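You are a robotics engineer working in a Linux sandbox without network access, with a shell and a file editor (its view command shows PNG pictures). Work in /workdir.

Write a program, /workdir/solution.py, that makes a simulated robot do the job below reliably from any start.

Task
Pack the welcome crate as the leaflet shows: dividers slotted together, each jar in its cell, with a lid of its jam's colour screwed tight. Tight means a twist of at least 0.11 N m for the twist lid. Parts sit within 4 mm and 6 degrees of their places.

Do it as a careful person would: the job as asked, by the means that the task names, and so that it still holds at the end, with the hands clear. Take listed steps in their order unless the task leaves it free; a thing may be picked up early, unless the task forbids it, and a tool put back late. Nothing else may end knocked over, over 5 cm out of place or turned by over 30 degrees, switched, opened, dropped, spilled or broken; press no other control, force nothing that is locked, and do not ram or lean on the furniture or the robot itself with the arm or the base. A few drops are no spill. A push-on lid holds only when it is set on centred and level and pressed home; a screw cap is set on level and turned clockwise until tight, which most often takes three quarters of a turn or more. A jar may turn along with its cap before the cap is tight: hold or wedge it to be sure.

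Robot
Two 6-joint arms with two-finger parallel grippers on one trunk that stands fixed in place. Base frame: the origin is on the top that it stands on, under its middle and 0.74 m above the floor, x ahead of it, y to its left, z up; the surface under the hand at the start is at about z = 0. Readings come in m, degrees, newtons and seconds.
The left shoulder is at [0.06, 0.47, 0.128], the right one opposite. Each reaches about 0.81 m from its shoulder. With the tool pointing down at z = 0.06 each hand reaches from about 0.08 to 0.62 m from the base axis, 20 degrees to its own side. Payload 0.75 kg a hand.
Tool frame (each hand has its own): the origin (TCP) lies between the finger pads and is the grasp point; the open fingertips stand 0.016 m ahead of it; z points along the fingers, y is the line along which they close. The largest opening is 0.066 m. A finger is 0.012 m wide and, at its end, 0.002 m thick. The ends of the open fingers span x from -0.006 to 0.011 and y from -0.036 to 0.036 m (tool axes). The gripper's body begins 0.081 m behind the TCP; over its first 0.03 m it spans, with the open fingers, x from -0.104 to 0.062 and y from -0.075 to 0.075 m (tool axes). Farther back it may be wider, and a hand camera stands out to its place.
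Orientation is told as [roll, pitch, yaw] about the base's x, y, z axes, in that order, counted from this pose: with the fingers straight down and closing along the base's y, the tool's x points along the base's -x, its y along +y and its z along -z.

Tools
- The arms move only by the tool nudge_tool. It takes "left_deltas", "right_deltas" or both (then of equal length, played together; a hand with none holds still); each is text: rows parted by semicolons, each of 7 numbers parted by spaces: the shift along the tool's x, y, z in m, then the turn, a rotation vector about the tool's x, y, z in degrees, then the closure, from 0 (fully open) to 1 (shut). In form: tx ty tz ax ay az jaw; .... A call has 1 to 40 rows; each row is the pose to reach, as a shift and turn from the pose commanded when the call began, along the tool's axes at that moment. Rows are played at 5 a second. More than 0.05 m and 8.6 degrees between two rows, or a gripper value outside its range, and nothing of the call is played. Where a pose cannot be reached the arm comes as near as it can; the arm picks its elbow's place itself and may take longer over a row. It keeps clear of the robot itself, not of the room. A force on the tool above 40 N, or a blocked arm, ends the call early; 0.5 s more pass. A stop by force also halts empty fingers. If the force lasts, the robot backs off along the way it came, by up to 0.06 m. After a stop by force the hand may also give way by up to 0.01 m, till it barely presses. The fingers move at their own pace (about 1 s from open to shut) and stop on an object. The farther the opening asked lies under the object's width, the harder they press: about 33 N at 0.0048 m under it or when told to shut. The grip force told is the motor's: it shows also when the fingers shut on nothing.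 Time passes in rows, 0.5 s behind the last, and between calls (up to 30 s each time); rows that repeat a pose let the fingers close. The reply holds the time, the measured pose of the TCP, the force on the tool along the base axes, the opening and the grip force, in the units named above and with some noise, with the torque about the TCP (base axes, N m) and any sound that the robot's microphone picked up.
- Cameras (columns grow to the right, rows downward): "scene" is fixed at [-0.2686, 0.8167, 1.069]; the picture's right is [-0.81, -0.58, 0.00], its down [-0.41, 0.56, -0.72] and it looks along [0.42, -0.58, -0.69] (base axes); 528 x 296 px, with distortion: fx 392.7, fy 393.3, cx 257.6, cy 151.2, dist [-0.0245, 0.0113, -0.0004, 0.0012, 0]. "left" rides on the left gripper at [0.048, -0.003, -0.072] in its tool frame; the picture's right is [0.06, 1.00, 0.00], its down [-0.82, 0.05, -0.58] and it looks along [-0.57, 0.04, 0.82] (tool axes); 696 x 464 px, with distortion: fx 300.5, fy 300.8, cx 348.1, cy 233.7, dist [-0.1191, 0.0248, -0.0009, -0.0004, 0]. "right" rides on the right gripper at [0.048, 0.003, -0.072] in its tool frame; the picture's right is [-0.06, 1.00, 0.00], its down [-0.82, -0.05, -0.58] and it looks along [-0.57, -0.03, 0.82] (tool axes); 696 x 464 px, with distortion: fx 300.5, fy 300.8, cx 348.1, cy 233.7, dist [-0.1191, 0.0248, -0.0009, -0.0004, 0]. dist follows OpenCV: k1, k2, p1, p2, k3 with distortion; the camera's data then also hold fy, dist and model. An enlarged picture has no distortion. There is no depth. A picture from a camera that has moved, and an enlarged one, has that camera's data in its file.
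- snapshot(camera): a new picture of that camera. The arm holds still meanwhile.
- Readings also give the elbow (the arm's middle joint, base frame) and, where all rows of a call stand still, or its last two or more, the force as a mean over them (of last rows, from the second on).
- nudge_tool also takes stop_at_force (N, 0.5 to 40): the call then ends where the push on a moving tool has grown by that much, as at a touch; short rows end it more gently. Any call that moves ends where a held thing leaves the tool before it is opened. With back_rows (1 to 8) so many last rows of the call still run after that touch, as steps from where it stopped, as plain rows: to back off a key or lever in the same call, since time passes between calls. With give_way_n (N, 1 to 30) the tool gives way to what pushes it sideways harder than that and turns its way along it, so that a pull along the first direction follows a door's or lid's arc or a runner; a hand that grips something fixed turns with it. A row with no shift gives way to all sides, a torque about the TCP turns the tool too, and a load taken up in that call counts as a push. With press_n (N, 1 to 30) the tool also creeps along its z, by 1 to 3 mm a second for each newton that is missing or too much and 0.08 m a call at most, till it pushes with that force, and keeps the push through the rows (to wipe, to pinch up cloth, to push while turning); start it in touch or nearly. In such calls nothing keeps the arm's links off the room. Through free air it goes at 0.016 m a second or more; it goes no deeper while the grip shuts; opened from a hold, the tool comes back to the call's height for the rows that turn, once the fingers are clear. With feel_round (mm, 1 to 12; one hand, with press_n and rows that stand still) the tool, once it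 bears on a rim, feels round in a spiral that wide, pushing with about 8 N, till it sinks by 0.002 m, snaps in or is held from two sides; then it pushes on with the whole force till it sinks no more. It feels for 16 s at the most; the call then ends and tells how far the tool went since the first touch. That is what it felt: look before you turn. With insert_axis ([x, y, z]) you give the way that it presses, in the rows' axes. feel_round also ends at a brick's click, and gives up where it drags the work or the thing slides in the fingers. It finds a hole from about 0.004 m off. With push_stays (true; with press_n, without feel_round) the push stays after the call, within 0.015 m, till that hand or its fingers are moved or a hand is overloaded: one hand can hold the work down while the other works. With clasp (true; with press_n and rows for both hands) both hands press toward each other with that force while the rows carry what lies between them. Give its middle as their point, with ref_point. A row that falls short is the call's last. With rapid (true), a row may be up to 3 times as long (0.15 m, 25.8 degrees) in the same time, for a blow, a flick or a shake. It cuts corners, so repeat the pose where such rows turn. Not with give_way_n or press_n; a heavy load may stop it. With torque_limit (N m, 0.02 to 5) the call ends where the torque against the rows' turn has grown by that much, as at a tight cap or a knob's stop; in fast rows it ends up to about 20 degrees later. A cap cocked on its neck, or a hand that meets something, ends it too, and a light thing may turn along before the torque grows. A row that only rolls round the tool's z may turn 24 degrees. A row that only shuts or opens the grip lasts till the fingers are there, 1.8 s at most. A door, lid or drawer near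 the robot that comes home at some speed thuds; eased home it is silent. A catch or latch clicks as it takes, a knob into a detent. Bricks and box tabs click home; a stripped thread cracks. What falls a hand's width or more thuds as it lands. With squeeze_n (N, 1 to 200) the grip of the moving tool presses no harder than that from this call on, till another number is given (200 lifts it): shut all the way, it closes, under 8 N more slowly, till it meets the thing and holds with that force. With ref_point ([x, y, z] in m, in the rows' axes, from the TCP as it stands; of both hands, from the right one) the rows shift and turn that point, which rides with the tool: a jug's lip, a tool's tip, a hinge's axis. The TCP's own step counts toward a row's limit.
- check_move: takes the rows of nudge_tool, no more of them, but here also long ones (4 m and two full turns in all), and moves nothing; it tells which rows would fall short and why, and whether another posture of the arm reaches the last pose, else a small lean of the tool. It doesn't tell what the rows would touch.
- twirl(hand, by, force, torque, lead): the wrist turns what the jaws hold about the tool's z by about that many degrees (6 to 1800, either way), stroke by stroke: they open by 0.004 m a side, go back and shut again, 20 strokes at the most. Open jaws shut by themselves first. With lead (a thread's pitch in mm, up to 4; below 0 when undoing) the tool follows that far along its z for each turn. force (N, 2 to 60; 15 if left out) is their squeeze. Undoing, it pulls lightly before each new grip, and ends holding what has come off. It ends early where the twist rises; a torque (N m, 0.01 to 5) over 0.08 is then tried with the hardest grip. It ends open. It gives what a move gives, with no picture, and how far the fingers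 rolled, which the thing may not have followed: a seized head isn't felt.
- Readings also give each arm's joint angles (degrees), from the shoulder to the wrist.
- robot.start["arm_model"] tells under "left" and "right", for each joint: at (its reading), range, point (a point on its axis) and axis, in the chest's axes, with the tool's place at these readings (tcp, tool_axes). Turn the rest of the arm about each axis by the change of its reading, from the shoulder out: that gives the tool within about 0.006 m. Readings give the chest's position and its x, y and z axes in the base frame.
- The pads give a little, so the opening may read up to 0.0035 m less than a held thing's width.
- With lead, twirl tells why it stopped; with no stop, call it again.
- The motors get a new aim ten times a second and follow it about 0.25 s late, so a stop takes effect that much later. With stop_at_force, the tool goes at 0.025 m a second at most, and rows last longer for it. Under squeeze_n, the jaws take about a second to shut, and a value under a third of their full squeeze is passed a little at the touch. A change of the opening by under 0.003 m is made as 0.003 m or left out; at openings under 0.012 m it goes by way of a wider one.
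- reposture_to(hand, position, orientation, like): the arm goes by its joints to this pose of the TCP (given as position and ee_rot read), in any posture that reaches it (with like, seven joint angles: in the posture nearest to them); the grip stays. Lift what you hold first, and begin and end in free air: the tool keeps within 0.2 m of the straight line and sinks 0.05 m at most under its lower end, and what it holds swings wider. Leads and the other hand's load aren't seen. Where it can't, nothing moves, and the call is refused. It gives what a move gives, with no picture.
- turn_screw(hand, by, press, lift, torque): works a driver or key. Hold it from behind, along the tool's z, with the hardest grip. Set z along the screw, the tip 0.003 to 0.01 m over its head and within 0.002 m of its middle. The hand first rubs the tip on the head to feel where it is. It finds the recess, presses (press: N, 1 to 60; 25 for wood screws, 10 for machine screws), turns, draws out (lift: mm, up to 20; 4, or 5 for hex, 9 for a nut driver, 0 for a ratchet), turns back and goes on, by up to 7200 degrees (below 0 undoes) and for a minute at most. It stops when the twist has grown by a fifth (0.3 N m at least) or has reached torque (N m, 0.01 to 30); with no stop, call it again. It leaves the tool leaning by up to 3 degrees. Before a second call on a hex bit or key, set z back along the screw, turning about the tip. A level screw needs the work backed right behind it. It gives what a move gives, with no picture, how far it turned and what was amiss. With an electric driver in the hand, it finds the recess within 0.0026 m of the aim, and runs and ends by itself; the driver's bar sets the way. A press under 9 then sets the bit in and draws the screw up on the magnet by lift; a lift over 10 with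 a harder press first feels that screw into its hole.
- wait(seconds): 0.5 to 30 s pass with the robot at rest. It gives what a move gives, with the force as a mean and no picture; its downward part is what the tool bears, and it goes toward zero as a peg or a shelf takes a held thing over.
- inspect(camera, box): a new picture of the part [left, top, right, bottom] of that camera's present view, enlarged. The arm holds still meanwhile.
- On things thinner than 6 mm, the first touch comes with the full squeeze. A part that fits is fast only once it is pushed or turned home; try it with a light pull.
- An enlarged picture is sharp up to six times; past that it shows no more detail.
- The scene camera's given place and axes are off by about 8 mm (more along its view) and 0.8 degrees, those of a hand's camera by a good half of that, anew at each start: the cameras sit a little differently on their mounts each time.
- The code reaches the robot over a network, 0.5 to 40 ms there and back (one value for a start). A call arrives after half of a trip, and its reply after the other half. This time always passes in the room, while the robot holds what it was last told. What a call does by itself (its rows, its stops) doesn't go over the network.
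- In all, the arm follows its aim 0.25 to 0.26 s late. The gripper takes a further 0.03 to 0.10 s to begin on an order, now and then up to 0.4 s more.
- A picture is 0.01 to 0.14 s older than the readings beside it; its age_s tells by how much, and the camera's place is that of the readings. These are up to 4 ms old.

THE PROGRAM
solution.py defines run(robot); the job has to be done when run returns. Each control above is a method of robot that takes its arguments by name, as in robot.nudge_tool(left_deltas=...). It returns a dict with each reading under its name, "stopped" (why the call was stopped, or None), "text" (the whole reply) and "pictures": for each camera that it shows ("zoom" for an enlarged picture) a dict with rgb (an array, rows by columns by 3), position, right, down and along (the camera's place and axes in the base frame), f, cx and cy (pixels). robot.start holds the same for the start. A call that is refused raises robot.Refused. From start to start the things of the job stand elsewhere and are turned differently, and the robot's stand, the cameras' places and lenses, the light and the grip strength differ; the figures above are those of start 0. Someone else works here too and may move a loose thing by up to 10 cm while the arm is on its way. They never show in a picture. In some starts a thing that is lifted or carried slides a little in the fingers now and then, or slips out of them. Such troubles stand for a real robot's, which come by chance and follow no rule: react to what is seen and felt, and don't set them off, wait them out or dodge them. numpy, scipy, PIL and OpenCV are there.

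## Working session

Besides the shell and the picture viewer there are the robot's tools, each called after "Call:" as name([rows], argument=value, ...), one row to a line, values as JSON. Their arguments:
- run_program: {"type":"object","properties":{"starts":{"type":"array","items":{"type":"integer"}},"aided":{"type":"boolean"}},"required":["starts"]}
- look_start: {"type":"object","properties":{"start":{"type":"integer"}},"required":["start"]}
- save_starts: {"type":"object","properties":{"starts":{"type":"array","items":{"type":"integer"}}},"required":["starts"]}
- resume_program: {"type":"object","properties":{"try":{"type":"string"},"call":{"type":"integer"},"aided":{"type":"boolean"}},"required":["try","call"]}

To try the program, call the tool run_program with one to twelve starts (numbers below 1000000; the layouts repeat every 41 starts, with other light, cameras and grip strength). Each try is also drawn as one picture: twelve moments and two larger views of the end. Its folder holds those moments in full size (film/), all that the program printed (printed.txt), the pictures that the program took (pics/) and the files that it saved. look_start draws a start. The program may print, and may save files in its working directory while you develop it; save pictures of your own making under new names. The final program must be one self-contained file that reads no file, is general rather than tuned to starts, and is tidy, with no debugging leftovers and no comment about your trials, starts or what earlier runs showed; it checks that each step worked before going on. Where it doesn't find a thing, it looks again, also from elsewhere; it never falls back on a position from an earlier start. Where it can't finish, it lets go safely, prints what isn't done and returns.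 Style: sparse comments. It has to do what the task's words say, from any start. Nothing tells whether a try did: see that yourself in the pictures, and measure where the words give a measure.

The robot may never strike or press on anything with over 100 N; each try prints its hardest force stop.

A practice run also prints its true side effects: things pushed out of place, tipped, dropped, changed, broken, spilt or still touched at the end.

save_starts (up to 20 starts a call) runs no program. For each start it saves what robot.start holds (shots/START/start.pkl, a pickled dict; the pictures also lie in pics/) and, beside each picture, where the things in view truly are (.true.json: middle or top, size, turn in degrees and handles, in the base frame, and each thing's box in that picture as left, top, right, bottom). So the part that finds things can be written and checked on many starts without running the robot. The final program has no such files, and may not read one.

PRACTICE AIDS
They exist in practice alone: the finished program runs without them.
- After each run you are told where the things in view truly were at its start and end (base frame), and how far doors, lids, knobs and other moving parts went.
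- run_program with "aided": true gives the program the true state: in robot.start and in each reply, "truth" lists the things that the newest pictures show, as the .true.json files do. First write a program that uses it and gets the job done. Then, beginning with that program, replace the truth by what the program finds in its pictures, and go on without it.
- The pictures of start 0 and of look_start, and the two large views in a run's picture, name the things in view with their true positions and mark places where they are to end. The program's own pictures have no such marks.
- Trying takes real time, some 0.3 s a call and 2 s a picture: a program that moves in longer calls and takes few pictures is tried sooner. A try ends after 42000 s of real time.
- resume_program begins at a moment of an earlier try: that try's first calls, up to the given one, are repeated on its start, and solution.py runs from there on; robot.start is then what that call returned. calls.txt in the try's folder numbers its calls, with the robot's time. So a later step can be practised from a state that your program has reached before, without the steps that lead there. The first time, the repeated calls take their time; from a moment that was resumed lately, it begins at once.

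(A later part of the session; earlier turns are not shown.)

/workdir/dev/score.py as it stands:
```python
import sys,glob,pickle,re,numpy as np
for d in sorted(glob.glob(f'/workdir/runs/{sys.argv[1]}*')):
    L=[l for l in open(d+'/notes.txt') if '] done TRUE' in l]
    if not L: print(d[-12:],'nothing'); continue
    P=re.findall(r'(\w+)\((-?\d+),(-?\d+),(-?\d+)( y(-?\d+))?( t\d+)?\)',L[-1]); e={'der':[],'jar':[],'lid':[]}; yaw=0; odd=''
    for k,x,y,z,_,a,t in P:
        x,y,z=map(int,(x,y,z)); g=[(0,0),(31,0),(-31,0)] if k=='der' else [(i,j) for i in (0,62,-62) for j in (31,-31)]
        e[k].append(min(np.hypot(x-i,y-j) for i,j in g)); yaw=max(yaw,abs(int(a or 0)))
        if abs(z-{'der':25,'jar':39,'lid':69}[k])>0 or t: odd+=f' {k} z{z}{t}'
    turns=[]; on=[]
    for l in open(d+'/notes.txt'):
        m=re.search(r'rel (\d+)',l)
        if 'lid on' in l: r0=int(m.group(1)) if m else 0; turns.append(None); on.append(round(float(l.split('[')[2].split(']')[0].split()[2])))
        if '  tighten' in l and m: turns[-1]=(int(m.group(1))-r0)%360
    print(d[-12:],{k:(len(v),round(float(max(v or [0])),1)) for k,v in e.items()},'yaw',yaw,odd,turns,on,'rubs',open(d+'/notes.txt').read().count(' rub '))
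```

Call:
run_program(starts=[136,141,142,143,144,145,146,147,148,149,150,152], aided=true)

```text
start 136: the program ran to its end; ended at 1506 s after 1068 calls; force stops 2, the hardest at 40 N; side effects: none; picture: runs/050_start136/film.png
truly, at the start (base frame, m): welcome crate middle [0.34, -0.175, 0.023], turned 90.0 degrees; long divider middle [0.488, -0.362, 0.027], turned -61.0 degrees; short divider middle [0.453, -0.381, 0.027], turned -61.0 degrees; short divider middle [0.418, -0.401, 0.027], turned -61.0 degrees; small damson jam jar middle [0.429, 0.273, 0.033], turned -156.0 degrees; small damson jam jar middle [0.261, 0.018, 0.033], turned 112.0 degrees; small gooseberry jam jar middle [0.209, 0.308, 0.033], turned -2.0 degrees; small gooseberry jam jar middle [0.152, 0.051, 0.033], turned 16.0 degrees; small marmalade jar middle [0.369, 0.439, 0.033], turned 89.0 degrees; small marmalade jar middle [0.323, 0.127, 0.033], turned -82.0 degrees; twist lid middle [0.066, -0.115, 0.006], turned 81.0 degrees; twist lid middle [0.238, -0.408, 0.006], turned -19.0 degrees; twist lid middle [0.589, -0.288, 0.006], turned 43.0 degrees; twist lid middle [0.077, -0.242, 0.006], turned -29.0 degrees; twist lid middle [0.197, -0.106, 0.006], turned -128.0 degrees; twist lid middle [0.485, 0.037, 0.006], turned 59.0 degrees
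truly, at the end (base frame, m): welcome crate middle [0.292, -0.018, 0.023], turned 134.0 degrees; long divider middle [0.293, -0.018, 0.025], turned 134.0 degrees; short divider middle [0.271, 0.004, 0.025], turned 45.0 degrees; short divider middle [0.314, -0.04, 0.025], turned 45.0 degrees; small damson jam jar middle [0.273, 0.049, 0.039], turned 147.0 degrees; small damson jam jar middle [0.228, 0.004, 0.039], turned 127.0 degrees; small gooseberry jam jar middle [0.269, -0.04, 0.039], turned -160.0 degrees; small gooseberry jam jar middle [0.314, 0.003, 0.039], turned 23.0 degrees; small marmalade jar middle [0.357, -0.039, 0.039], turned -115.0 degrees; small marmalade jar middle [0.314, -0.082, 0.039], turned 104.0 degrees; twist lid middle [0.273, 0.049, 0.069], turned -38.0 degrees; twist lid middle [0.228, 0.004, 0.069], turned -117.0 degrees; twist lid middle [0.314, 0.003, 0.069], turned -57.0 degrees; twist lid middle [0.269, -0.04, 0.069], turned 159.0 degrees; twist lid middle [0.314, -0.082, 0.069], turned 82.0 degrees; twist lid middle [0.357, -0.039, 0.069], turned -138.0 degrees
damson jar: the damson jar does not show where it was
The crate is packed.

start 141: the program crashed; ended at 212 s after 115 calls; force stops 0; side effects: jam long is still touched; picture: runs/050_start141/film.png
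truly, at the start (base frame, m): welcome crate middle [0.326, -0.096, 0.023], turned -85.0 degrees; long divider middle [0.563, -0.371, 0.027], turned -100.0 degrees; short divider middle [0.523, -0.364, 0.027], turned -100.0 degrees; short divider middle [0.484, -0.357, 0.027], turned -100.0 degrees; small damson jam jar middle [0.478, 0.057, 0.033], turned -93.0 degrees; small damson jam jar middle [0.424, 0.394, 0.033], turned -18.0 degrees; small gooseberry jam jar middle [0.399, 0.203, 0.033], turned 73.0 degrees; small gooseberry jam jar middle [0.194, 0.186, 0.033], turned 53.0 degrees; small marmalade jar middle [0.561, 0.298, 0.033], turned -134.0 degrees; small marmalade jar middle [0.094, 0.24, 0.033], turned 171.0 degrees; twist lid middle [0.093, -0.168, 0.006], turned 105.0 degrees; twist lid middle [0.186, -0.345, 0.006], turned 4.0 degrees; twist lid middle [0.198, -0.241, 0.006], turned -162.0 degrees; twist lid middle [0.256, -0.409, 0.006], turned 6.0 degrees; twist lid middle [0.407, -0.475, 0.006], turned 22.0 degrees; twist lid middle [0.252, 0.102, 0.006], turned 105.0 degrees
truly, at the end (base frame, m): welcome crate middle [0.266, -0.035, 0.023], turned 4.0 degrees; long divider middle [0.305, 0.001, 0.148], turned 0.0 degrees; short divider middle [0.523, -0.364, 0.027], turned -100.0 degrees; short divider middle [0.483, -0.356, 0.027], turned -100.0 degrees; small damson jam jar middle [0.478, 0.057, 0.033], turned -93.0 degrees; small damson jam jar middle [0.424, 0.394, 0.033], turned -18.0 degrees; small gooseberry jam jar middle [0.399, 0.203, 0.033], turned 73.0 degrees; small gooseberry jam jar middle [0.194, 0.186, 0.033], turned 53.0 degrees; small marmalade jar middle [0.094, 0.24, 0.033], turned 171.0 degrees; twist lid middle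 [0.093, -0.168, 0.006], turned 105.0 degrees; twist lid middle [0.186, -0.345, 0.006], turned 4.0 degrees; twist lid middle [0.198, -0.241, 0.006], turned -162.0 degrees; twist lid middle [0.256, -0.409, 0.006], turned 6.0 degrees; twist lid middle [0.407, -0.475, 0.006], turned 22.0 degrees; twist lid middle [0.252, 0.102, 0.006], turned 105.0 degrees; welcome crate leaflet middle [0.639, 0.006, 0.133], turned -90.0 degrees
long divider: the divider did not go home
Traceback (most recent call last):
  File "solution.py", line 2514, in run
    try: _inner(_T)
         ~~~~~~^^^^
  File "solution.py", line 2452, in run
    packer.pack()
    ~~~~~~~~~~~^^
  File "solution.py", line 2435, in pack
    failures += not self.attempt(name, self.advance, name, *step)
                    ~~~~~~~~~~~~^^^^^^^^^^^^^^^^^^^^^^^^^^^^^^^^^
  File "solution.py", line 2413, in attempt
    step(*arguments)
    ~~~~^^^^^^^^^^^^
  File "solution.py", line 2428, in advance
    step(*arguments)
    ~~~~^^^^^^^^^^^^
  File "solution.py", line 2323, in pack_divider
    self.unchecked = self.hold, self.insert_divider(place)
                                ~~~~~~~~~~~~~~~~~~~^^^^^^^
  File "solution.py", line 2025, in insert_divider
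    self.show_divider()
    ~~~~~~~~~~~~~~~~~^^
  File "solution.py", line 2016, in show_divider
    d = difference(best.pose, T); note("shown", best.agrees, best.seen, d[:3] * 1e3, d[4] / DEG, best.doubt[[0, 2]] * 1e3, "TRUE", [(np.subtract(t["centre"], apply(best.pose, EZ * 0.019)) * 1e3, t["tilt"], tilt_of(best.pose) / DEG) for t in truth("divider") if t["centre"][2] > 0.08])  #D
                                                                                                                                                                                                              ^^^^^^^
NameError: name 'tilt_of' is not defined

start 142: the program ran to its end; ended at 1401 s after 995 calls; force stops 0; side effects: none; picture: runs/050_start142/film.png
truly, at the start (base frame, m): welcome crate middle [0.405, 0.021, 0.023], turned 109.0 degrees; long divider middle [0.419, -0.385, 0.027], turned -122.0 degrees; short divider middle [0.385, -0.364, 0.027], turned -122.0 degrees; short divider middle [0.351, -0.342, 0.027], turned -122.0 degrees; small damson jam jar middle [0.187, 0.146, 0.033], turned 30.0 degrees; small damson jam jar middle [0.275, 0.181, 0.033], turned 87.0 degrees; small gooseberry jam jar middle [0.438, 0.268, 0.033], turned -151.0 degrees; small gooseberry jam jar middle [0.421, 0.368, 0.033], turned 45.0 degrees; small marmalade jar middle [0.217, 0.343, 0.033], turned -95.0 degrees; small marmalade jar middle [0.356, 0.229, 0.033], turned -170.0 degrees; twist lid middle [0.108, 0.02, 0.006], turned -100.0 degrees; twist lid middle [0.195, -0.285, 0.006], turned -94.0 degrees; twist lid middle [0.185, -0.375, 0.006], turned -163.0 degrees; twist lid middle [0.38, -0.221, 0.006], turned 178.0 degrees; twist lid middle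 [0.273, -0.139, 0.006], turned -77.0 degrees; twist lid middle [0.634, -0.236, 0.006], turned 83.0 degrees
truly, at the end (base frame, m): welcome crate middle [0.23, 0.009, 0.023], turned 109.0 degrees; long divider middle [0.23, 0.008, 0.025], turned -71.0 degrees; short divider middle [0.219, 0.038, 0.025], turned 19.0 degrees; short divider middle [0.239, -0.021, 0.025], turned -161.0 degrees; small damson jam jar middle [0.179, 0.058, 0.039], turned -2.0 degrees; small damson jam jar middle [0.24, 0.078, 0.039], turned 48.0 degrees; small gooseberry jam jar middle [0.199, -0.001, 0.039], turned 147.0 degrees; small gooseberry jam jar middle [0.259, 0.019, 0.039], turned -40.0 degrees; small marmalade jar middle [0.279, -0.04, 0.039], turned 137.0 degrees; small marmalade jar middle [0.22, -0.062, 0.039], turned 129.0 degrees; twist lid middle [0.24, 0.078, 0.069], turned 28.0 degrees; twist lid middle [0.179, 0.058, 0.069], turned 130.0 degrees; twist lid middle [0.259, 0.019, 0.069], turned 70.0 degrees; twist lid middle [0.199, -0.001, 0.069], turned 62.0 degrees; twist lid middle [0.279, -0.04, 0.069], turned 105.0 degrees; twist lid middle [0.22, -0.062, 0.069], turned -19.0 degrees
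short divider: it slipped out of the fingers
marmalade jar: the jar has been moved
marmalade jar: it slipped out of the fingers
The crate is packed.

start 143: the program ran to its end; ended at 1237 s after 885 calls; force stops 0; side effects: none; picture: runs/050_start143/film.png
truly, at the start (base frame, m): welcome crate middle [0.417, 0.074, 0.023], turned 54.0 degrees; long divider middle [0.574, -0.241, 0.027], turned -109.0 degrees; short divider middle [0.536, -0.228, 0.027], turned -109.0 degrees; short divider middle [0.498, -0.215, 0.027], turned -109.0 degrees; small damson jam jar middle [0.443, 0.249, 0.033], turned -90.0 degrees; small damson jam jar middle [0.184, 0.145, 0.033], turned 93.0 degrees; small gooseberry jam jar middle [0.175, 0.359, 0.033], turned 67.0 degrees; small gooseberry jam jar middle [0.396, 0.459, 0.033], turned 126.0 degrees; small marmalade jar middle [0.341, 0.248, 0.033], turned -20.0 degrees; small marmalade jar middle [0.255, 0.265, 0.033], turned -113.0 degrees; twist lid middle [0.498, -0.406, 0.006], turned 155.0 degrees; twist lid middle [0.449, -0.103, 0.006], turned -97.0 degrees; twist lid middle [0.289, -0.357, 0.006], turned 142.0 degrees; twist lid middle [0.321, -0.195, 0.006], turned -164.0 degrees; twist lid middle [0.165, -0.042, 0.006], turned 89.0 degrees; twist lid middle [0.25, -0.072, 0.006], turned -153.0 degrees
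truly, at the end (base frame, m): welcome crate middle [0.296, -0.006, 0.023], turned 69.0 degrees; long divider middle [0.296, -0.007, 0.025], turned -111.0 degrees; short divider middle [0.285, -0.035, 0.025], turned 159.0 degrees; short divider middle [0.306, 0.022, 0.025], turned -21.0 degrees; small damson jam jar middle [0.243, -0.052, 0.039], turned -153.0 degrees; small damson jam jar middle [0.302, -0.077, 0.039], turned 50.0 degrees; small gooseberry jam jar middle [0.324, -0.018, 0.039], turned 168.0 degrees; small gooseberry jam jar middle [0.265, 0.003, 0.039], turned 22.0 degrees; small marmalade jar middle [0.288, 0.064, 0.039], turned -84.0 degrees; small marmalade jar middle [0.347, 0.042, 0.039], turned -139.0 degrees; twist lid middle [0.243, -0.052, 0.069], turned 54.0 degrees; twist lid middle [0.302, -0.077, 0.069], turned 116.0 degrees; twist lid middle [0.324, -0.018, 0.069], turned 35.0 degrees; twist lid middle [0.265, 0.003, 0.069], turned 42.0 degrees; twist lid middle [0.288, 0.064, 0.069], turned -123.0 degrees; twist lid middle [0.347, 0.042, 0.069], turned 85.0 degrees
The crate is packed.

start 144: the program ran to its end; ended at 1123 s after 838 calls; force stops 0; side effects: none; picture: runs/050_start144/film.png
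truly, at the start (base frame, m): welcome crate middle [0.197, -0.046, 0.023], turned -12.0 degrees; long divider middle [0.525, -0.284, 0.027], turned -64.0 degrees; short divider middle [0.489, -0.302, 0.027], turned -64.0 degrees; short divider middle [0.453, -0.32, 0.027], turned -64.0 degrees; small damson jam jar middle [0.216, 0.138, 0.033], turned 139.0 degrees; small damson jam jar middle [0.319, 0.105, 0.033], turned 1.0 degrees; small gooseberry jam jar middle [0.083, 0.268, 0.033], turned -68.0 degrees; small gooseberry jam jar middle [0.266, 0.468, 0.033], turned 31.0 degrees; small marmalade jar middle [0.088, 0.139, 0.033], turned -68.0 degrees; small marmalade jar middle [0.277, 0.311, 0.033], turned 74.0 degrees; twist lid middle [0.187, -0.278, 0.006], turned 101.0 degrees; twist lid middle [0.315, -0.356, 0.006], turned 94.0 degrees; twist lid middle [0.404, -0.142, 0.006], turned 122.0 degrees; twist lid middle [0.266, -0.205, 0.006], turned -126.0 degrees; twist lid middle [0.188, -0.386, 0.006], turned -168.0 degrees; twist lid middle [0.048, -0.314, 0.006], turned 131.0 degrees
truly, at the end (base frame, m): welcome crate middle [0.244, -0.046, 0.023], turned -13.0 degrees; long divider middle [0.243, -0.046, 0.025], turned -13.0 degrees; short divider middle [0.213, -0.039, 0.025], turned 77.0 degrees; short divider middle [0.273, -0.053, 0.025], turned 77.0 degrees; small damson jam jar middle [0.191, -0.002, 0.039], turned 118.0 degrees; small damson jam jar middle [0.176, -0.064, 0.039], turned 73.0 degrees; small gooseberry jam jar middle [0.236, -0.075, 0.039], turned 131.0 degrees; small gooseberry jam jar middle [0.25, -0.014, 0.039], turned -60.0 degrees; small marmalade jar middle [0.297, -0.091, 0.039], turned -90.0 degrees; small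 marmalade jar middle [0.31, -0.03, 0.039], turned -80.0 degrees; twist lid middle [0.176, -0.064, 0.069], turned -37.0 degrees; twist lid middle [0.191, -0.002, 0.069], turned 8.0 degrees; twist lid middle [0.25, -0.014, 0.069], turned -11.0 degrees; twist lid middle [0.236, -0.075, 0.069], turned 103.0 degrees; twist lid middle [0.31, -0.03, 0.069], turned 67.0 degrees; twist lid middle [0.297, -0.091, 0.069], turned -76.0 degrees
The crate is packed.

start 145: the program ran to its end; ended at 1241 s after 906 calls; force stops 1, the hardest at 40 N; side effects: none; picture: runs/050_start145/film.png
truly, at the start (base frame, m): welcome crate middle [0.183, 0.023, 0.023], turned -49.0 degrees; long divider middle [0.524, -0.251, 0.027], turned -81.0 degrees; short divider middle [0.484, -0.258, 0.027], turned -81.0 degrees; short divider middle [0.445, -0.264, 0.027], turned -81.0 degrees; small damson jam jar middle [0.403, 0.112, 0.033], turned -146.0 degrees; small damson jam jar middle [0.526, 0.453, 0.033], turned -84.0 degrees; small gooseberry jam jar middle [0.492, 0.22, 0.033], turned -23.0 degrees; small gooseberry jam jar middle [0.176, 0.238, 0.033], turned 98.0 degrees; small marmalade jar middle [0.262, 0.247, 0.033], turned 114.0 degrees; small marmalade jar middle [0.432, 0.32, 0.033], turned -51.0 degrees; twist lid middle [0.038, -0.312, 0.006], turned 91.0 degrees; twist lid middle [0.168, -0.323, 0.006], turned 165.0 degrees; twist lid middle [0.308, -0.256, 0.006], turned -48.0 degrees; twist lid middle [0.203, -0.174, 0.006], turned 117.0 degrees; twist lid middle [0.416, -0.053, 0.006], turned 120.0 degrees; divider stand middle [0.484, -0.258, 0.01], turned -81.0 degrees
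truly, at the end (base frame, m): welcome crate middle [0.249, -0.009, 0.023], turned -50.0 degrees; long divider middle [0.25, -0.01, 0.025], turned -50.0 degrees; short divider middle [0.23, 0.014, 0.025], turned -141.0 degrees; short divider middle [0.27, -0.034, 0.025], turned -140.0 degrees; small damson jam jar middle [0.186, 0.017, 0.039], turned 171.0 degrees; small damson jam jar middle [0.233, 0.058, 0.039], turned 147.0 degrees; small gooseberry jam jar middle [0.274, 0.009, 0.039], turned -71.0 degrees; small gooseberry jam jar middle [0.227, -0.03, 0.039], turned 84.0 degrees; small marmalade jar middle [0.265, -0.079, 0.039], turned -136.0 degrees; small marmalade jar middle [0.312, -0.037, 0.039], turned -94.0 degrees; twist lid middle [0.186, 0.017, 0.069], turned -70.0 degrees; twist lid middle [0.233, 0.058, 0.069], turned -28.0 degrees; twist lid middle [0.227, -0.03, 0.069], turned 43.0 degrees; twist lid middle [0.274, 0.009, 0.069], turned -178.0 degrees; twist lid middle [0.265, -0.079, 0.069], turned -23.0 degrees; twist lid middle [0.312, -0.037, 0.069], turned 5.0 degrees
damson jar: the jar has been moved
The crate is packed.

start 146: the program ran to its end; ended at 1257 s after 937 calls; force stops 3, the hardest at 40 N; side effects: none; picture: runs/050_start146/film.png
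truly, at the start (base frame, m): welcome crate middle [0.36, -0.057, 0.023], turned 42.0 degrees; long divider middle [0.529, -0.467, 0.027], turned -113.0 degrees; short divider middle [0.492, -0.451, 0.027], turned -113.0 degrees; short divider middle [0.455, -0.435, 0.027], turned -113.0 degrees; small damson jam jar middle [0.105, -0.237, 0.033], turned 16.0 degrees; small damson jam jar middle [0.158, 0.048, 0.033], turned 117.0 degrees; small gooseberry jam jar middle [0.175, -0.037, 0.033], turned 116.0 degrees; small gooseberry jam jar middle [0.14, 0.182, 0.033], turned 35.0 degrees; small marmalade jar middle [0.47, 0.125, 0.033], turned 19.0 degrees; small marmalade jar middle [0.256, 0.202, 0.033], turned -21.0 degrees; twist lid middle [0.373, -0.488, 0.006], turned 143.0 degrees; twist lid middle [0.242, -0.377, 0.006], turned 74.0 degrees; twist lid middle [0.127, -0.596, 0.006], turned 101.0 degrees; twist lid middle [0.391, -0.23, 0.006], turned -9.0 degrees; twist lid middle [0.265, -0.484, 0.006], turned 83.0 degrees; twist lid middle [0.364, -0.313, 0.006], turned 82.0 degrees
truly, at the end (base frame, m): welcome crate middle [0.319, -0.051, 0.023], turned -3.0 degrees; long divider middle [0.319, -0.051, 0.025], turned 177.0 degrees; short divider middle [0.349, -0.052, 0.025], turned -93.0 degrees; short divider middle [0.287, -0.05, 0.025], turned -93.0 degrees; small damson jam jar middle [0.384, -0.021, 0.039], turned 81.0 degrees; small damson jam jar middle [0.379, -0.085, 0.039], turned 57.0 degrees; small gooseberry jam jar middle [0.317, -0.083, 0.039], turned 66.0 degrees; small gooseberry jam jar middle [0.321, -0.019, 0.039], turned -83.0 degrees; small marmalade jar middle [0.255, -0.079, 0.039], turned -27.0 degrees; small marmalade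 jar middle [0.259, -0.018, 0.039], turned -55.0 degrees; twist lid middle [0.379, -0.085, 0.069], turned 32.0 degrees; twist lid middle [0.384, -0.021, 0.069], turned -83.0 degrees; twist lid middle [0.317, -0.083, 0.069], turned 63.0 degrees; twist lid middle [0.321, -0.019, 0.069], turned -128.0 degrees; twist lid middle [0.255, -0.079, 0.069], turned -5.0 degrees; twist lid middle [0.259, -0.018, 0.069], turned -49.0 degrees
The crate is packed.

start 147: the program ran to its end; ended at 1228 s after 896 calls; force stops 1, the hardest at 40 N; side effects: none; picture: runs/050_start147/film.png
truly, at the start (base frame, m): welcome crate middle [0.167, 0.181, 0.023], turned -178.0 degrees; long divider middle [0.562, -0.119, 0.027], turned -82.0 degrees; short divider middle [0.523, -0.124, 0.027], turned -82.0 degrees; short divider middle [0.483, -0.13, 0.027], turned -82.0 degrees; small damson jam jar middle [0.319, 0.616, 0.033], turned -84.0 degrees; small damson jam jar middle [0.36, 0.52, 0.033], turned -152.0 degrees; small gooseberry jam jar middle [0.398, 0.385, 0.033], turned 85.0 degrees; small gooseberry jam jar middle [0.207, 0.574, 0.033], turned -133.0 degrees; small marmalade jar middle [0.458, 0.523, 0.033], turned 163.0 degrees; small marmalade jar middle [0.399, 0.264, 0.033], turned -25.0 degrees; twist lid middle [0.153, -0.267, 0.006], turned -160.0 degrees; twist lid middle [0.457, 0.034, 0.006], turned 135.0 degrees; twist lid middle [0.225, 0.055, 0.006], turned -176.0 degrees; twist lid middle [0.449, -0.236, 0.006], turned -107.0 degrees; twist lid middle [0.342, 0.164, 0.006], turned 126.0 degrees; twist lid middle [0.246, -0.168, 0.006], turned 17.0 degrees
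truly, at the end (base frame, m): welcome crate middle [0.256, -0.013, 0.023], turned -163.0 degrees; long divider middle [0.255, -0.012, 0.025], turned -163.0 degrees; short divider middle [0.285, -0.004, 0.025], turned -73.0 degrees; short divider middle [0.225, -0.022, 0.025], turned -74.0 degrees; small damson jam jar middle [0.305, 0.035, 0.039], turned 162.0 degrees; small damson jam jar middle [0.323, -0.025, 0.039], turned -109.0 degrees; small gooseberry jam jar middle [0.264, -0.042, 0.039], turned -106.0 degrees; small gooseberry jam jar middle [0.245, 0.018, 0.039], turned 104.0 degrees; small marmalade jar middle [0.205, -0.06, 0.039], turned -66.0 degrees; small marmalade jar middle [0.186, 0.001, 0.039], turned -89.0 degrees; twist lid middle [0.323, -0.025, 0.069], turned 33.0 degrees; twist lid middle [0.305, 0.035, 0.069], turned 106.0 degrees; twist lid middle [0.245, 0.018, 0.069], turned 32.0 degrees; twist lid middle [0.264, -0.042, 0.069], turned 137.0 degrees; twist lid middle [0.186, 0.001, 0.069], turned -63.0 degrees; twist lid middle [0.205, -0.06, 0.069], turned -131.0 degrees
The crate is packed.

start 148: the program ran to its end; ended at 1211 s after 887 calls; force stops 0; side effects: none; picture: runs/050_start148/film.png
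truly, at the start (base frame, m): welcome crate middle [0.323, 0.046, 0.023], turned -169.0 degrees; long divider middle [0.522, -0.258, 0.027], turned -102.0 degrees; short divider middle [0.483, -0.25, 0.027], turned -102.0 degrees; short divider middle [0.444, -0.241, 0.027], turned -102.0 degrees; small damson jam jar middle [0.248, 0.192, 0.033], turned -40.0 degrees; small damson jam jar middle [-0.035, 0.311, 0.033], turned -180.0 degrees; small gooseberry jam jar middle [-0.003, 0.23, 0.033], turned -120.0 degrees; small gooseberry jam jar middle [0.336, 0.277, 0.033], turned -88.0 degrees; small marmalade jar middle [0.344, 0.185, 0.033], turned -12.0 degrees; small marmalade jar middle [0.15, 0.078, 0.033], turned -17.0 degrees; twist lid middle [0.151, -0.091, 0.006], turned -99.0 degrees; twist lid middle [0.111, -0.202, 0.006], turned -65.0 degrees; twist lid middle [0.304, -0.224, 0.006], turned 83.0 degrees; twist lid middle [0.169, -0.304, 0.006], turned 69.0 degrees; twist lid middle [0.228, -0.175, 0.006], turned 65.0 degrees; twist lid middle [0.089, 0.18, 0.006], turned 126.0 degrees
truly, at the end (base frame, m): welcome crate middle [0.282, -0.022, 0.023], turned -169.0 degrees; long divider middle [0.281, -0.022, 0.025], turned 11.0 degrees; short divider middle [0.312, -0.017, 0.025], turned -78.0 degrees; short divider middle [0.25, -0.028, 0.025], turned -81.0 degrees; small damson jam jar middle [0.348, -0.042, 0.039], turned 86.0 degrees; small damson jam jar middle [0.336, 0.021, 0.039], turned -138.0 degrees; small gooseberry jam jar middle [0.275, 0.009, 0.039], turned -92.0 degrees; small gooseberry jam jar middle [0.288, -0.053, 0.039], turned 74.0 degrees; small marmalade jar middle [0.227, -0.062, 0.039], turned 172.0 degrees; small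 marmalade jar middle [0.214, -0.001, 0.039], turned -33.0 degrees; twist lid middle [0.336, 0.021, 0.069], turned 36.0 degrees; twist lid middle [0.348, -0.042, 0.069], turned 128.0 degrees; twist lid middle [0.288, -0.053, 0.069], turned -51.0 degrees; twist lid middle [0.275, 0.009, 0.069], turned -83.0 degrees; twist lid middle [0.227, -0.062, 0.069], turned -95.0 degrees; twist lid middle [0.214, -0.001, 0.069], turned -7.0 degrees
marmalade lid: the marmalade lid does not show where it was
The crate is packed.

start 149: the program ran to its end; ended at 1197 s after 878 calls; force stops 0; side effects: none; picture: runs/050_start149/film.png
truly, at the start (base frame, m): welcome crate middle [0.311, 0.048, 0.023], turned -88.0 degrees; long divider middle [0.501, -0.257, 0.027], turned -84.0 degrees; short divider middle [0.461, -0.261, 0.027], turned -84.0 degrees; short divider middle [0.422, -0.266, 0.027], turned -84.0 degrees; small damson jam jar middle [0.176, 0.044, 0.033], turned -151.0 degrees; small damson jam jar middle [0.378, 0.255, 0.033], turned -43.0 degrees; small gooseberry jam jar middle [0.473, 0.267, 0.033], turned -111.0 degrees; small gooseberry jam jar middle [0.494, 0.161, 0.033], turned 127.0 degrees; small marmalade jar middle [0.303, 0.44, 0.033], turned 50.0 degrees; small marmalade jar middle [0.09, 0.34, 0.033], turned -91.0 degrees; twist lid middle [0.333, -0.348, 0.006], turned -89.0 degrees; twist lid middle [0.301, -0.13, 0.006], turned 74.0 degrees; twist lid middle [0.579, -0.222, 0.006], turned 32.0 degrees; twist lid middle [0.18, -0.359, 0.006], turned 165.0 degrees; twist lid middle [0.444, -0.026, 0.006], turned 114.0 degrees; twist lid middle [0.425, -0.128, 0.006], turned 162.0 degrees
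truly, at the end (base frame, m): welcome crate middle [0.261, -0.043, 0.023], turned -118.0 degrees; long divider middle [0.261, -0.042, 0.025], turned -118.0 degrees; short divider middle [0.275, -0.015, 0.025], turned -28.0 degrees; short divider middle [0.247, -0.07, 0.025], turned -27.0 degrees; small damson jam jar middle [0.26, 0.027, 0.039], turned -144.0 degrees; small damson jam jar middle [0.318, -0.002, 0.039], turned 0.0 degrees; small gooseberry jam jar middle [0.286, -0.057, 0.039], turned -10.0 degrees; small gooseberry jam jar middle [0.233, -0.03, 0.039], turned 72.0 degrees; small marmalade jar middle [0.261, -0.11, 0.039], turned 99.0 degrees; small marmalade jar middle [0.205, -0.083, 0.039], turned 56.0 degrees; twist lid middle [0.318, -0.002, 0.069], turned 111.0 degrees; twist lid middle [0.26, 0.027, 0.069], turned -68.0 degrees; twist lid middle [0.233, -0.03, 0.069], turned 15.0 degrees; twist lid middle [0.286, -0.057, 0.069], turned 24.0 degrees; twist lid middle [0.261, -0.11, 0.069], turned -25.0 degrees; twist lid middle [0.205, -0.083, 0.069], turned 43.0 degrees
The crate is packed.

start 150: the program ran to its end; ended at 1359 s after 993 calls; force stops 0; side effects: none; picture: runs/050_start150/film.png
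truly, at the start (base frame, m): welcome crate middle [0.383, -0.029, 0.023], turned -29.0 degrees; long divider middle [0.48, -0.302, 0.027], turned -97.0 degrees; short divider middle [0.44, -0.297, 0.027], turned -97.0 degrees; short divider middle [0.401, -0.292, 0.027], turned -97.0 degrees; small damson jam jar middle [0.161, 0.096, 0.033], turned 155.0 degrees; small damson jam jar middle [0.407, 0.223, 0.033], turned 145.0 degrees; small gooseberry jam jar middle [0.542, 0.365, 0.033], turned -50.0 degrees; small gooseberry jam jar middle [0.349, 0.126, 0.033], turned 176.0 degrees; small marmalade jar middle [0.177, 0.34, 0.033], turned 155.0 degrees; small marmalade jar middle [0.245, 0.222, 0.033], turned 134.0 degrees; twist lid middle [0.099, -0.098, 0.006], turned -108.0 degrees; twist lid middle [0.394, -0.412, 0.006], turned 11.0 degrees; twist lid middle [0.21, -0.169, 0.006], turned 105.0 degrees; twist lid middle [0.079, -0.187, 0.006], turned -95.0 degrees; twist lid middle [0.312, -0.24, 0.006], turned 62.0 degrees; twist lid middle [0.214, -0.01, 0.006], turned 101.0 degrees
truly, at the end (base frame, m): welcome crate middle [0.32, -0.032, 0.023], turned -103.0 degrees; long divider middle [0.32, -0.033, 0.025], turned -103.0 degrees; short divider middle [0.313, -0.063, 0.025], turned 165.0 degrees; short divider middle [0.327, -0.003, 0.025], turned -13.0 degrees; small damson jam jar middle [0.336, -0.101, 0.039], turned 124.0 degrees; small damson jam jar middle [0.275, -0.086, 0.039], turned -37.0 degrees; small gooseberry jam jar middle [0.289, -0.026, 0.039], turned 147.0 degrees; small gooseberry jam jar middle [0.352, -0.039, 0.039], turned 142.0 degrees; small marmalade jar middle [0.305, 0.036, 0.039], turned 129.0 degrees; small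 marmalade jar middle [0.364, 0.02, 0.039], turned -131.0 degrees; twist lid middle [0.275, -0.086, 0.069], turned 96.0 degrees; twist lid middle [0.336, -0.101, 0.069], turned -80.0 degrees; twist lid middle [0.289, -0.026, 0.069], turned -35.0 degrees; twist lid middle [0.352, -0.039, 0.069], turned 87.0 degrees; twist lid middle [0.364, 0.02, 0.069], turned -51.0 degrees; twist lid middle [0.305, 0.036, 0.069], turned -94.0 degrees
gooseberry jar: it slipped out of the fingers
gooseberry jar: the gooseberry jar does not show where it was
centring the jars: a jar or divider does not stay in its place
The crate is packed.

start 152: the program crashed; ended at 403 s after 252 calls; force stops 0; side effects: jam short is still touched; picture: runs/050_start152/film.png
truly, at the start (base frame, m): welcome crate middle [0.314, 0.141, 0.023], turned 171.0 degrees; long divider middle [0.451, -0.102, 0.027], turned -75.0 degrees; short divider middle [0.413, -0.113, 0.027], turned -75.0 degrees; short divider middle [0.374, -0.124, 0.027], turned -75.0 degrees; small damson jam jar middle [0.447, 0.509, 0.033], turned 134.0 degrees; small damson jam jar middle [0.405, 0.279, 0.033], turned 152.0 degrees; small gooseberry jam jar middle [0.286, 0.376, 0.033], turned 158.0 degrees; small gooseberry jam jar middle [0.429, 0.372, 0.033], turned -166.0 degrees; small marmalade jar middle [0.133, 0.596, 0.033], turned 53.0 degrees; small marmalade jar middle [0.261, 0.585, 0.033], turned 35.0 degrees; twist lid middle [0.077, -0.186, 0.006], turned -91.0 degrees; twist lid middle [0.463, 0.082, 0.006], turned 94.0 degrees; twist lid middle [0.563, -0.13, 0.006], turned 150.0 degrees; twist lid middle [0.176, -0.101, 0.006], turned 141.0 degrees; twist lid middle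 [0.263, -0.076, 0.006], turned 7.0 degrees; twist lid middle [0.373, -0.317, 0.006], turned 56.0 degrees
truly, at the end (base frame, m): welcome crate middle [0.261, 0.037, 0.023], turned 171.0 degrees; long divider middle [0.261, 0.037, 0.025], turned -9.0 degrees; short divider middle [0.231, 0.042, 0.025], turned -99.0 degrees; short divider middle [0.304, 0.0, 0.15], turned 0.0 degrees; small damson jam jar middle [0.447, 0.509, 0.033], turned 134.0 degrees; small damson jam jar middle [0.405, 0.279, 0.033], turned 152.0 degrees; small gooseberry jam jar middle [0.286, 0.376, 0.033], turned 158.0 degrees; small gooseberry jam jar middle [0.429, 0.372, 0.033], turned -166.0 degrees; small marmalade jar middle [0.133, 0.596, 0.033], turned 53.0 degrees; small marmalade jar middle [0.261, 0.585, 0.033], turned 35.0 degrees; twist lid middle [0.077, -0.186, 0.006], turned -91.0 degrees; twist lid middle [0.463, 0.082, 0.006], turned 94.0 degrees; twist lid middle [0.563, -0.13, 0.006], turned 150.0 degrees; twist lid middle [0.176, -0.101, 0.006], turned 141.0 degrees; twist lid middle [0.263, -0.076, 0.006], turned 7.0 degrees; twist lid middle [0.373, -0.317, 0.006], turned 56.0 degrees
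short divider: the divider did not go home
Traceback (most recent call last):
  File "solution.py", line 2514, in run
    try: _inner(_T)
         ~~~~~~^^^^
  File "solution.py", line 2452, in run
    packer.pack()
    ~~~~~~~~~~~^^
  File "solution.py", line 2435, in pack
    failures += not self.attempt(name, self.advance, name, *step)
                    ~~~~~~~~~~~~^^^^^^^^^^^^^^^^^^^^^^^^^^^^^^^^^
  File "solution.py", line 2413, in attempt
    step(*arguments)
    ~~~~^^^^^^^^^^^^
  File "solution.py", line 2428, in advance
    step(*arguments)
    ~~~~^^^^^^^^^^^^
  File "solution.py", line 2323, in pack_divider
    self.unchecked = self.hold, self.insert_divider(place)
                                ~~~~~~~~~~~~~~~~~~~^^^^^^^
  File "solution.py", line 2025, in insert_divider
    self.show_divider()
    ~~~~~~~~~~~~~~~~~^^
  File "solution.py", line 2016, in show_divider
    d = difference(best.pose, T); note("shown", best.agrees, best.seen, d[:3] * 1e3, d[4] / DEG, best.doubt[[0, 2]] * 1e3, "TRUE", [(np.subtract(t["centre"], apply(best.pose, EZ * 0.019)) * 1e3, t["tilt"], tilt_of(best.pose) / DEG) for t in truth("divider") if t["centre"][2] > 0.08])  #D
                                                                                                                                                                                                              ^^^^^^^
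NameError: name 'tilt_of' is not defined
```

```bash
cd /workdir && cat dev/trace.py | head -80 && ls src dev bak && wc -l src/*.py && python dev/score.py 050
```

```text
import pickle, time, traceback
_inner = run
class _Traced:
    def __init__(s, robot):
        s._r = robot; s.Refused = robot.Refused; s.start = robot.start; s.log = [('start', {}, s._strip(robot.start))]
    def _strip(s, r):
        r = dict(r); r['pictures'] = {c: {k: v for k, v in p.items() if k != 'rgb'} for c, p in r.get('pictures', {}).items()}
        return r
    def __getattr__(s, name):
        def f(**k):
            try: r = getattr(s._r, name)(**k)
            except s.Refused as e:
                s.log.append((name, k, {'refused': str(e)})); raise
            s.log.append((name, k, s._strip(r))); return r
        return f
_T = None; _F = None
def note(*a):
    np.set_printoptions(precision=2, suppress=True, linewidth=200)
    print('[%d]' % (len(_T.log) - 1), *a, file=_F, flush=True)
def truth(name=''):
    for _, _, r in _T.log[::-1]:
        if r.get('truth') is not None: return [t for t in r['truth'] if name in t['name']]
    return []
def true_hold(w, view):
    h = w.hold; P = view.hand @ inverse(h.local); c = apply(P, EZ * h.shape.high[2] / 2)
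    T = sorted(truth(h.shape.kind), key=lambda t: norm(t['centre'] - c))
    if not T: return ''
    return 'TRUE %s tilt %s' % (np.round(view.hand[:3, :3].T @ (T[0]['centre'] - c) * 1e3, 1), T[0]['tilt'])
def true_cell(w, cell):
    c = apply(w.crate.pose, (*cell, 0)); T = [t for t in truth() if norm((t['centre'] - c)[:2]) < .02 and t['centre'][2] > .03]
    j = [t for t in T if 'jar' in t['name']]; l = [t for t in T if 'lid' in t['name']]
    if not (j and l): return ''
    return 'TRUE lid %s t%s jar y%.0f rel %.0f' % (np.round(np.subtract(l[0]['centre'], j[0]['centre']) * 1e3), l[0]['tilt'], j[0]['yaw'], (j[0]['yaw'] - l[0]['yaw']) % 360)
def true_crate():
    c = truth('crate')
    if not c: return ''
    c = c[0]; C = flat(*c['centre'][:2], c['yaw'] * DEG); o = 'TRUE'
    for t in truth():
        if t is not c and norm(np.subtract(t['centre'], c['centre'])[:2]) < .1:
            p = apply(inverse(C), t['centre']) * 1e3; d = 'divider' in t['name']
            o += ' %s(%.0f,%.0f,%.0f%s%s)' % (t['name'][-3:], *p, ' y%.0f' % (wrap((t['yaw'] - c['yaw']) * DEG, np.pi / 2) / DEG) if d else '', ' t%s' % t['tilt'] if t['tilt'] else '')
    return o
import io, base64, zlib
class _P(pickle.Pickler):
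    def persistent_id(s, o):
        if isinstance(o, Link): return 'link'
        if isinstance(o, type) and globals().get(o.__name__) is o: return o.__name__
def checkpoint(w):
    f = io.BytesIO(); _P(f, 2).dump(w); open('ck%d.ck' % (len(_T.log) - 1), 'wb').write(zlib.compress(f.getvalue()))
def restore(robot):
    link = Link(robot); u = pickle.Unpickler(io.BytesIO(zlib.decompress(base64.b64decode(_CK))))
    u.persistent_load = lambda k: link if k == 'link' else globals()[k]
    return u.load()
def run(robot):
    global _T, _F
    _T = _Traced(robot); _F = open('notes.txt', 'w')
    try: _inner(_T)
    except Exception:
        note(traceback.format_exc()); raise
    finally:
        pickle.dump(_T.log, open('log.pkl', 'wb')); _F.close()
bak:
021
022
026
034
044
045

dev:
R.pkl
a1.py
a2.py
a3.py
a4.py
a5.py
a6.py
a7.py
a8.py
base.py
build.py
c1.py
c2.py
c3.py
d1.py
d10.py
d2.py
d3.py
d4.py
d5.py
d6.py
d7.py
d8.py
d9.py
e1.py
e10.py
e11.py
e12.py
e13.py
e2.py
e3.py
e4.py
e40.py
e41.py
e5.py
e6.py
e7.py
e8.py
e9.py
ed.py
ed2.py
f1.sh
finals.pkl
g1.py
g2.py
g3.py
g4.py
g5.py
g6.py
k1.py
k2.py
k3.py
k4.py
k5.py
kin.py
lib.py
lint.py
m1.py
m2.py
m3.py
m4.py
m5.py
m6.py
m7.py
m8.py
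mont.py
n1.py
n2.py
n3.py
n4.py
n5.py
n6.py
n7.py
p1.py
p2.py
p3.py
r1.py
r2.py
r3.py
r4.py
resume.py
s1.py
s2.py
s3.py
score.py
src_old
sum.py
t1.py
t2.py
t3.py
t4.py
t5.py
t6.py
trace.py
truth.py
u1.py
u2.py
u3.py
v1.py
v2.py
vis0.py
w1.py
w2.py
w3.py
w4.py
w5.py
x0.py
x1.py
y1.py
y2.py
y3.py
y4.py
y5.py
y6.py

src:
00_head.py
10_arm.py
20_view.py
30_shapes.py
40_finding.py
50_world.py
55_room.py
60_worker.py
65_plan.py
70_handling.py
80_packer.py
   109 src/00_head.py
   306 src/10_arm.py
   132 src/20_view.py
   243 src/30_shapes.py
   169 src/40_finding.py
   124 src/50_world.py
   127 src/55_room.py
   254 src/60_worker.py
   285 src/65_plan.py
   513 src/70_handling.py
   193 src/80_packer.py
  2455 total
050_start136 {'der': (3, 1.4), 'jar': (6, 2.2), 'lid': (6, 2.2)} yaw 1  [270, 270, 271, 271, 270, 270] [0, 0, 0, -1, 0, 0] rubs 0
050_start141 nothing
050_start142 {'der': (3, 1.0), 'jar': (6, 2.8), 'lid': (6, 2.8)} yaw 0  [270, 270, 270, 270, 270, 269] [0, 0, -1, 1, 0, 0] rubs 0
050_start143 {'der': (3, 1.4), 'jar': (6, 3.2), 'lid': (6, 3.2)} yaw 0  [270, 270, 270, 270, 270, 270] [0, 0, 0, -1, 0, 0] rubs 0
050_start144 {'der': (3, 1.0), 'jar': (6, 2.2), 'lid': (6, 2.2)} yaw 0  [271, 270, 269, 270, 270, 269] [1, 0, 0, -1, 0, 0] rubs 0
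050_start145 {'der': (3, 2.0), 'jar': (6, 2.8), 'lid': (6, 2.8)} yaw 1  [270, 270, 271, 270, 270, 271] [-1, 0, -1, 0, -1, 0] rubs 0
050_start146 {'der': (3, 1.4), 'jar': (6, 2.2), 'lid': (6, 2.2)} yaw 0  [271, 273, 271, 270, 270, 269] [0, 4, 0, 0, 0, 0] rubs 0
050_start147 {'der': (3, 1.4), 'jar': (6, 3.2), 'lid': (6, 3.2)} yaw 1  [270, 269, 270, 269, 270, 271] [1, 0, 0, 1, 0, 1] rubs 0
050_start148 {'der': (3, 2.0), 'jar': (6, 3.2), 'lid': (6, 3.2)} yaw 2  [270, 270, 270, 269, 270, 270] [0, 0, 0, 0, 0, 0] rubs 0
050_start149 {'der': (3, 1.0), 'jar': (6, 3.2), 'lid': (6, 3.2)} yaw 1  [270, 288, 270, 270, 270, 270] [0, 4, 0, 0, 0, 0] rubs 0
050_start150 {'der': (3, 1.0), 'jar': (6, 2.0), 'lid': (6, 2.0)} yaw 2  [270, 269, 271, 270, 270, 271] [-1, 0, 0, -1, 0, 0] rubs 0
050_start152 {'der': (2, 1.0), 'jar': (0, 0.0), 'lid': (0, 0.0)} yaw 0  [] [] rubs 0
```

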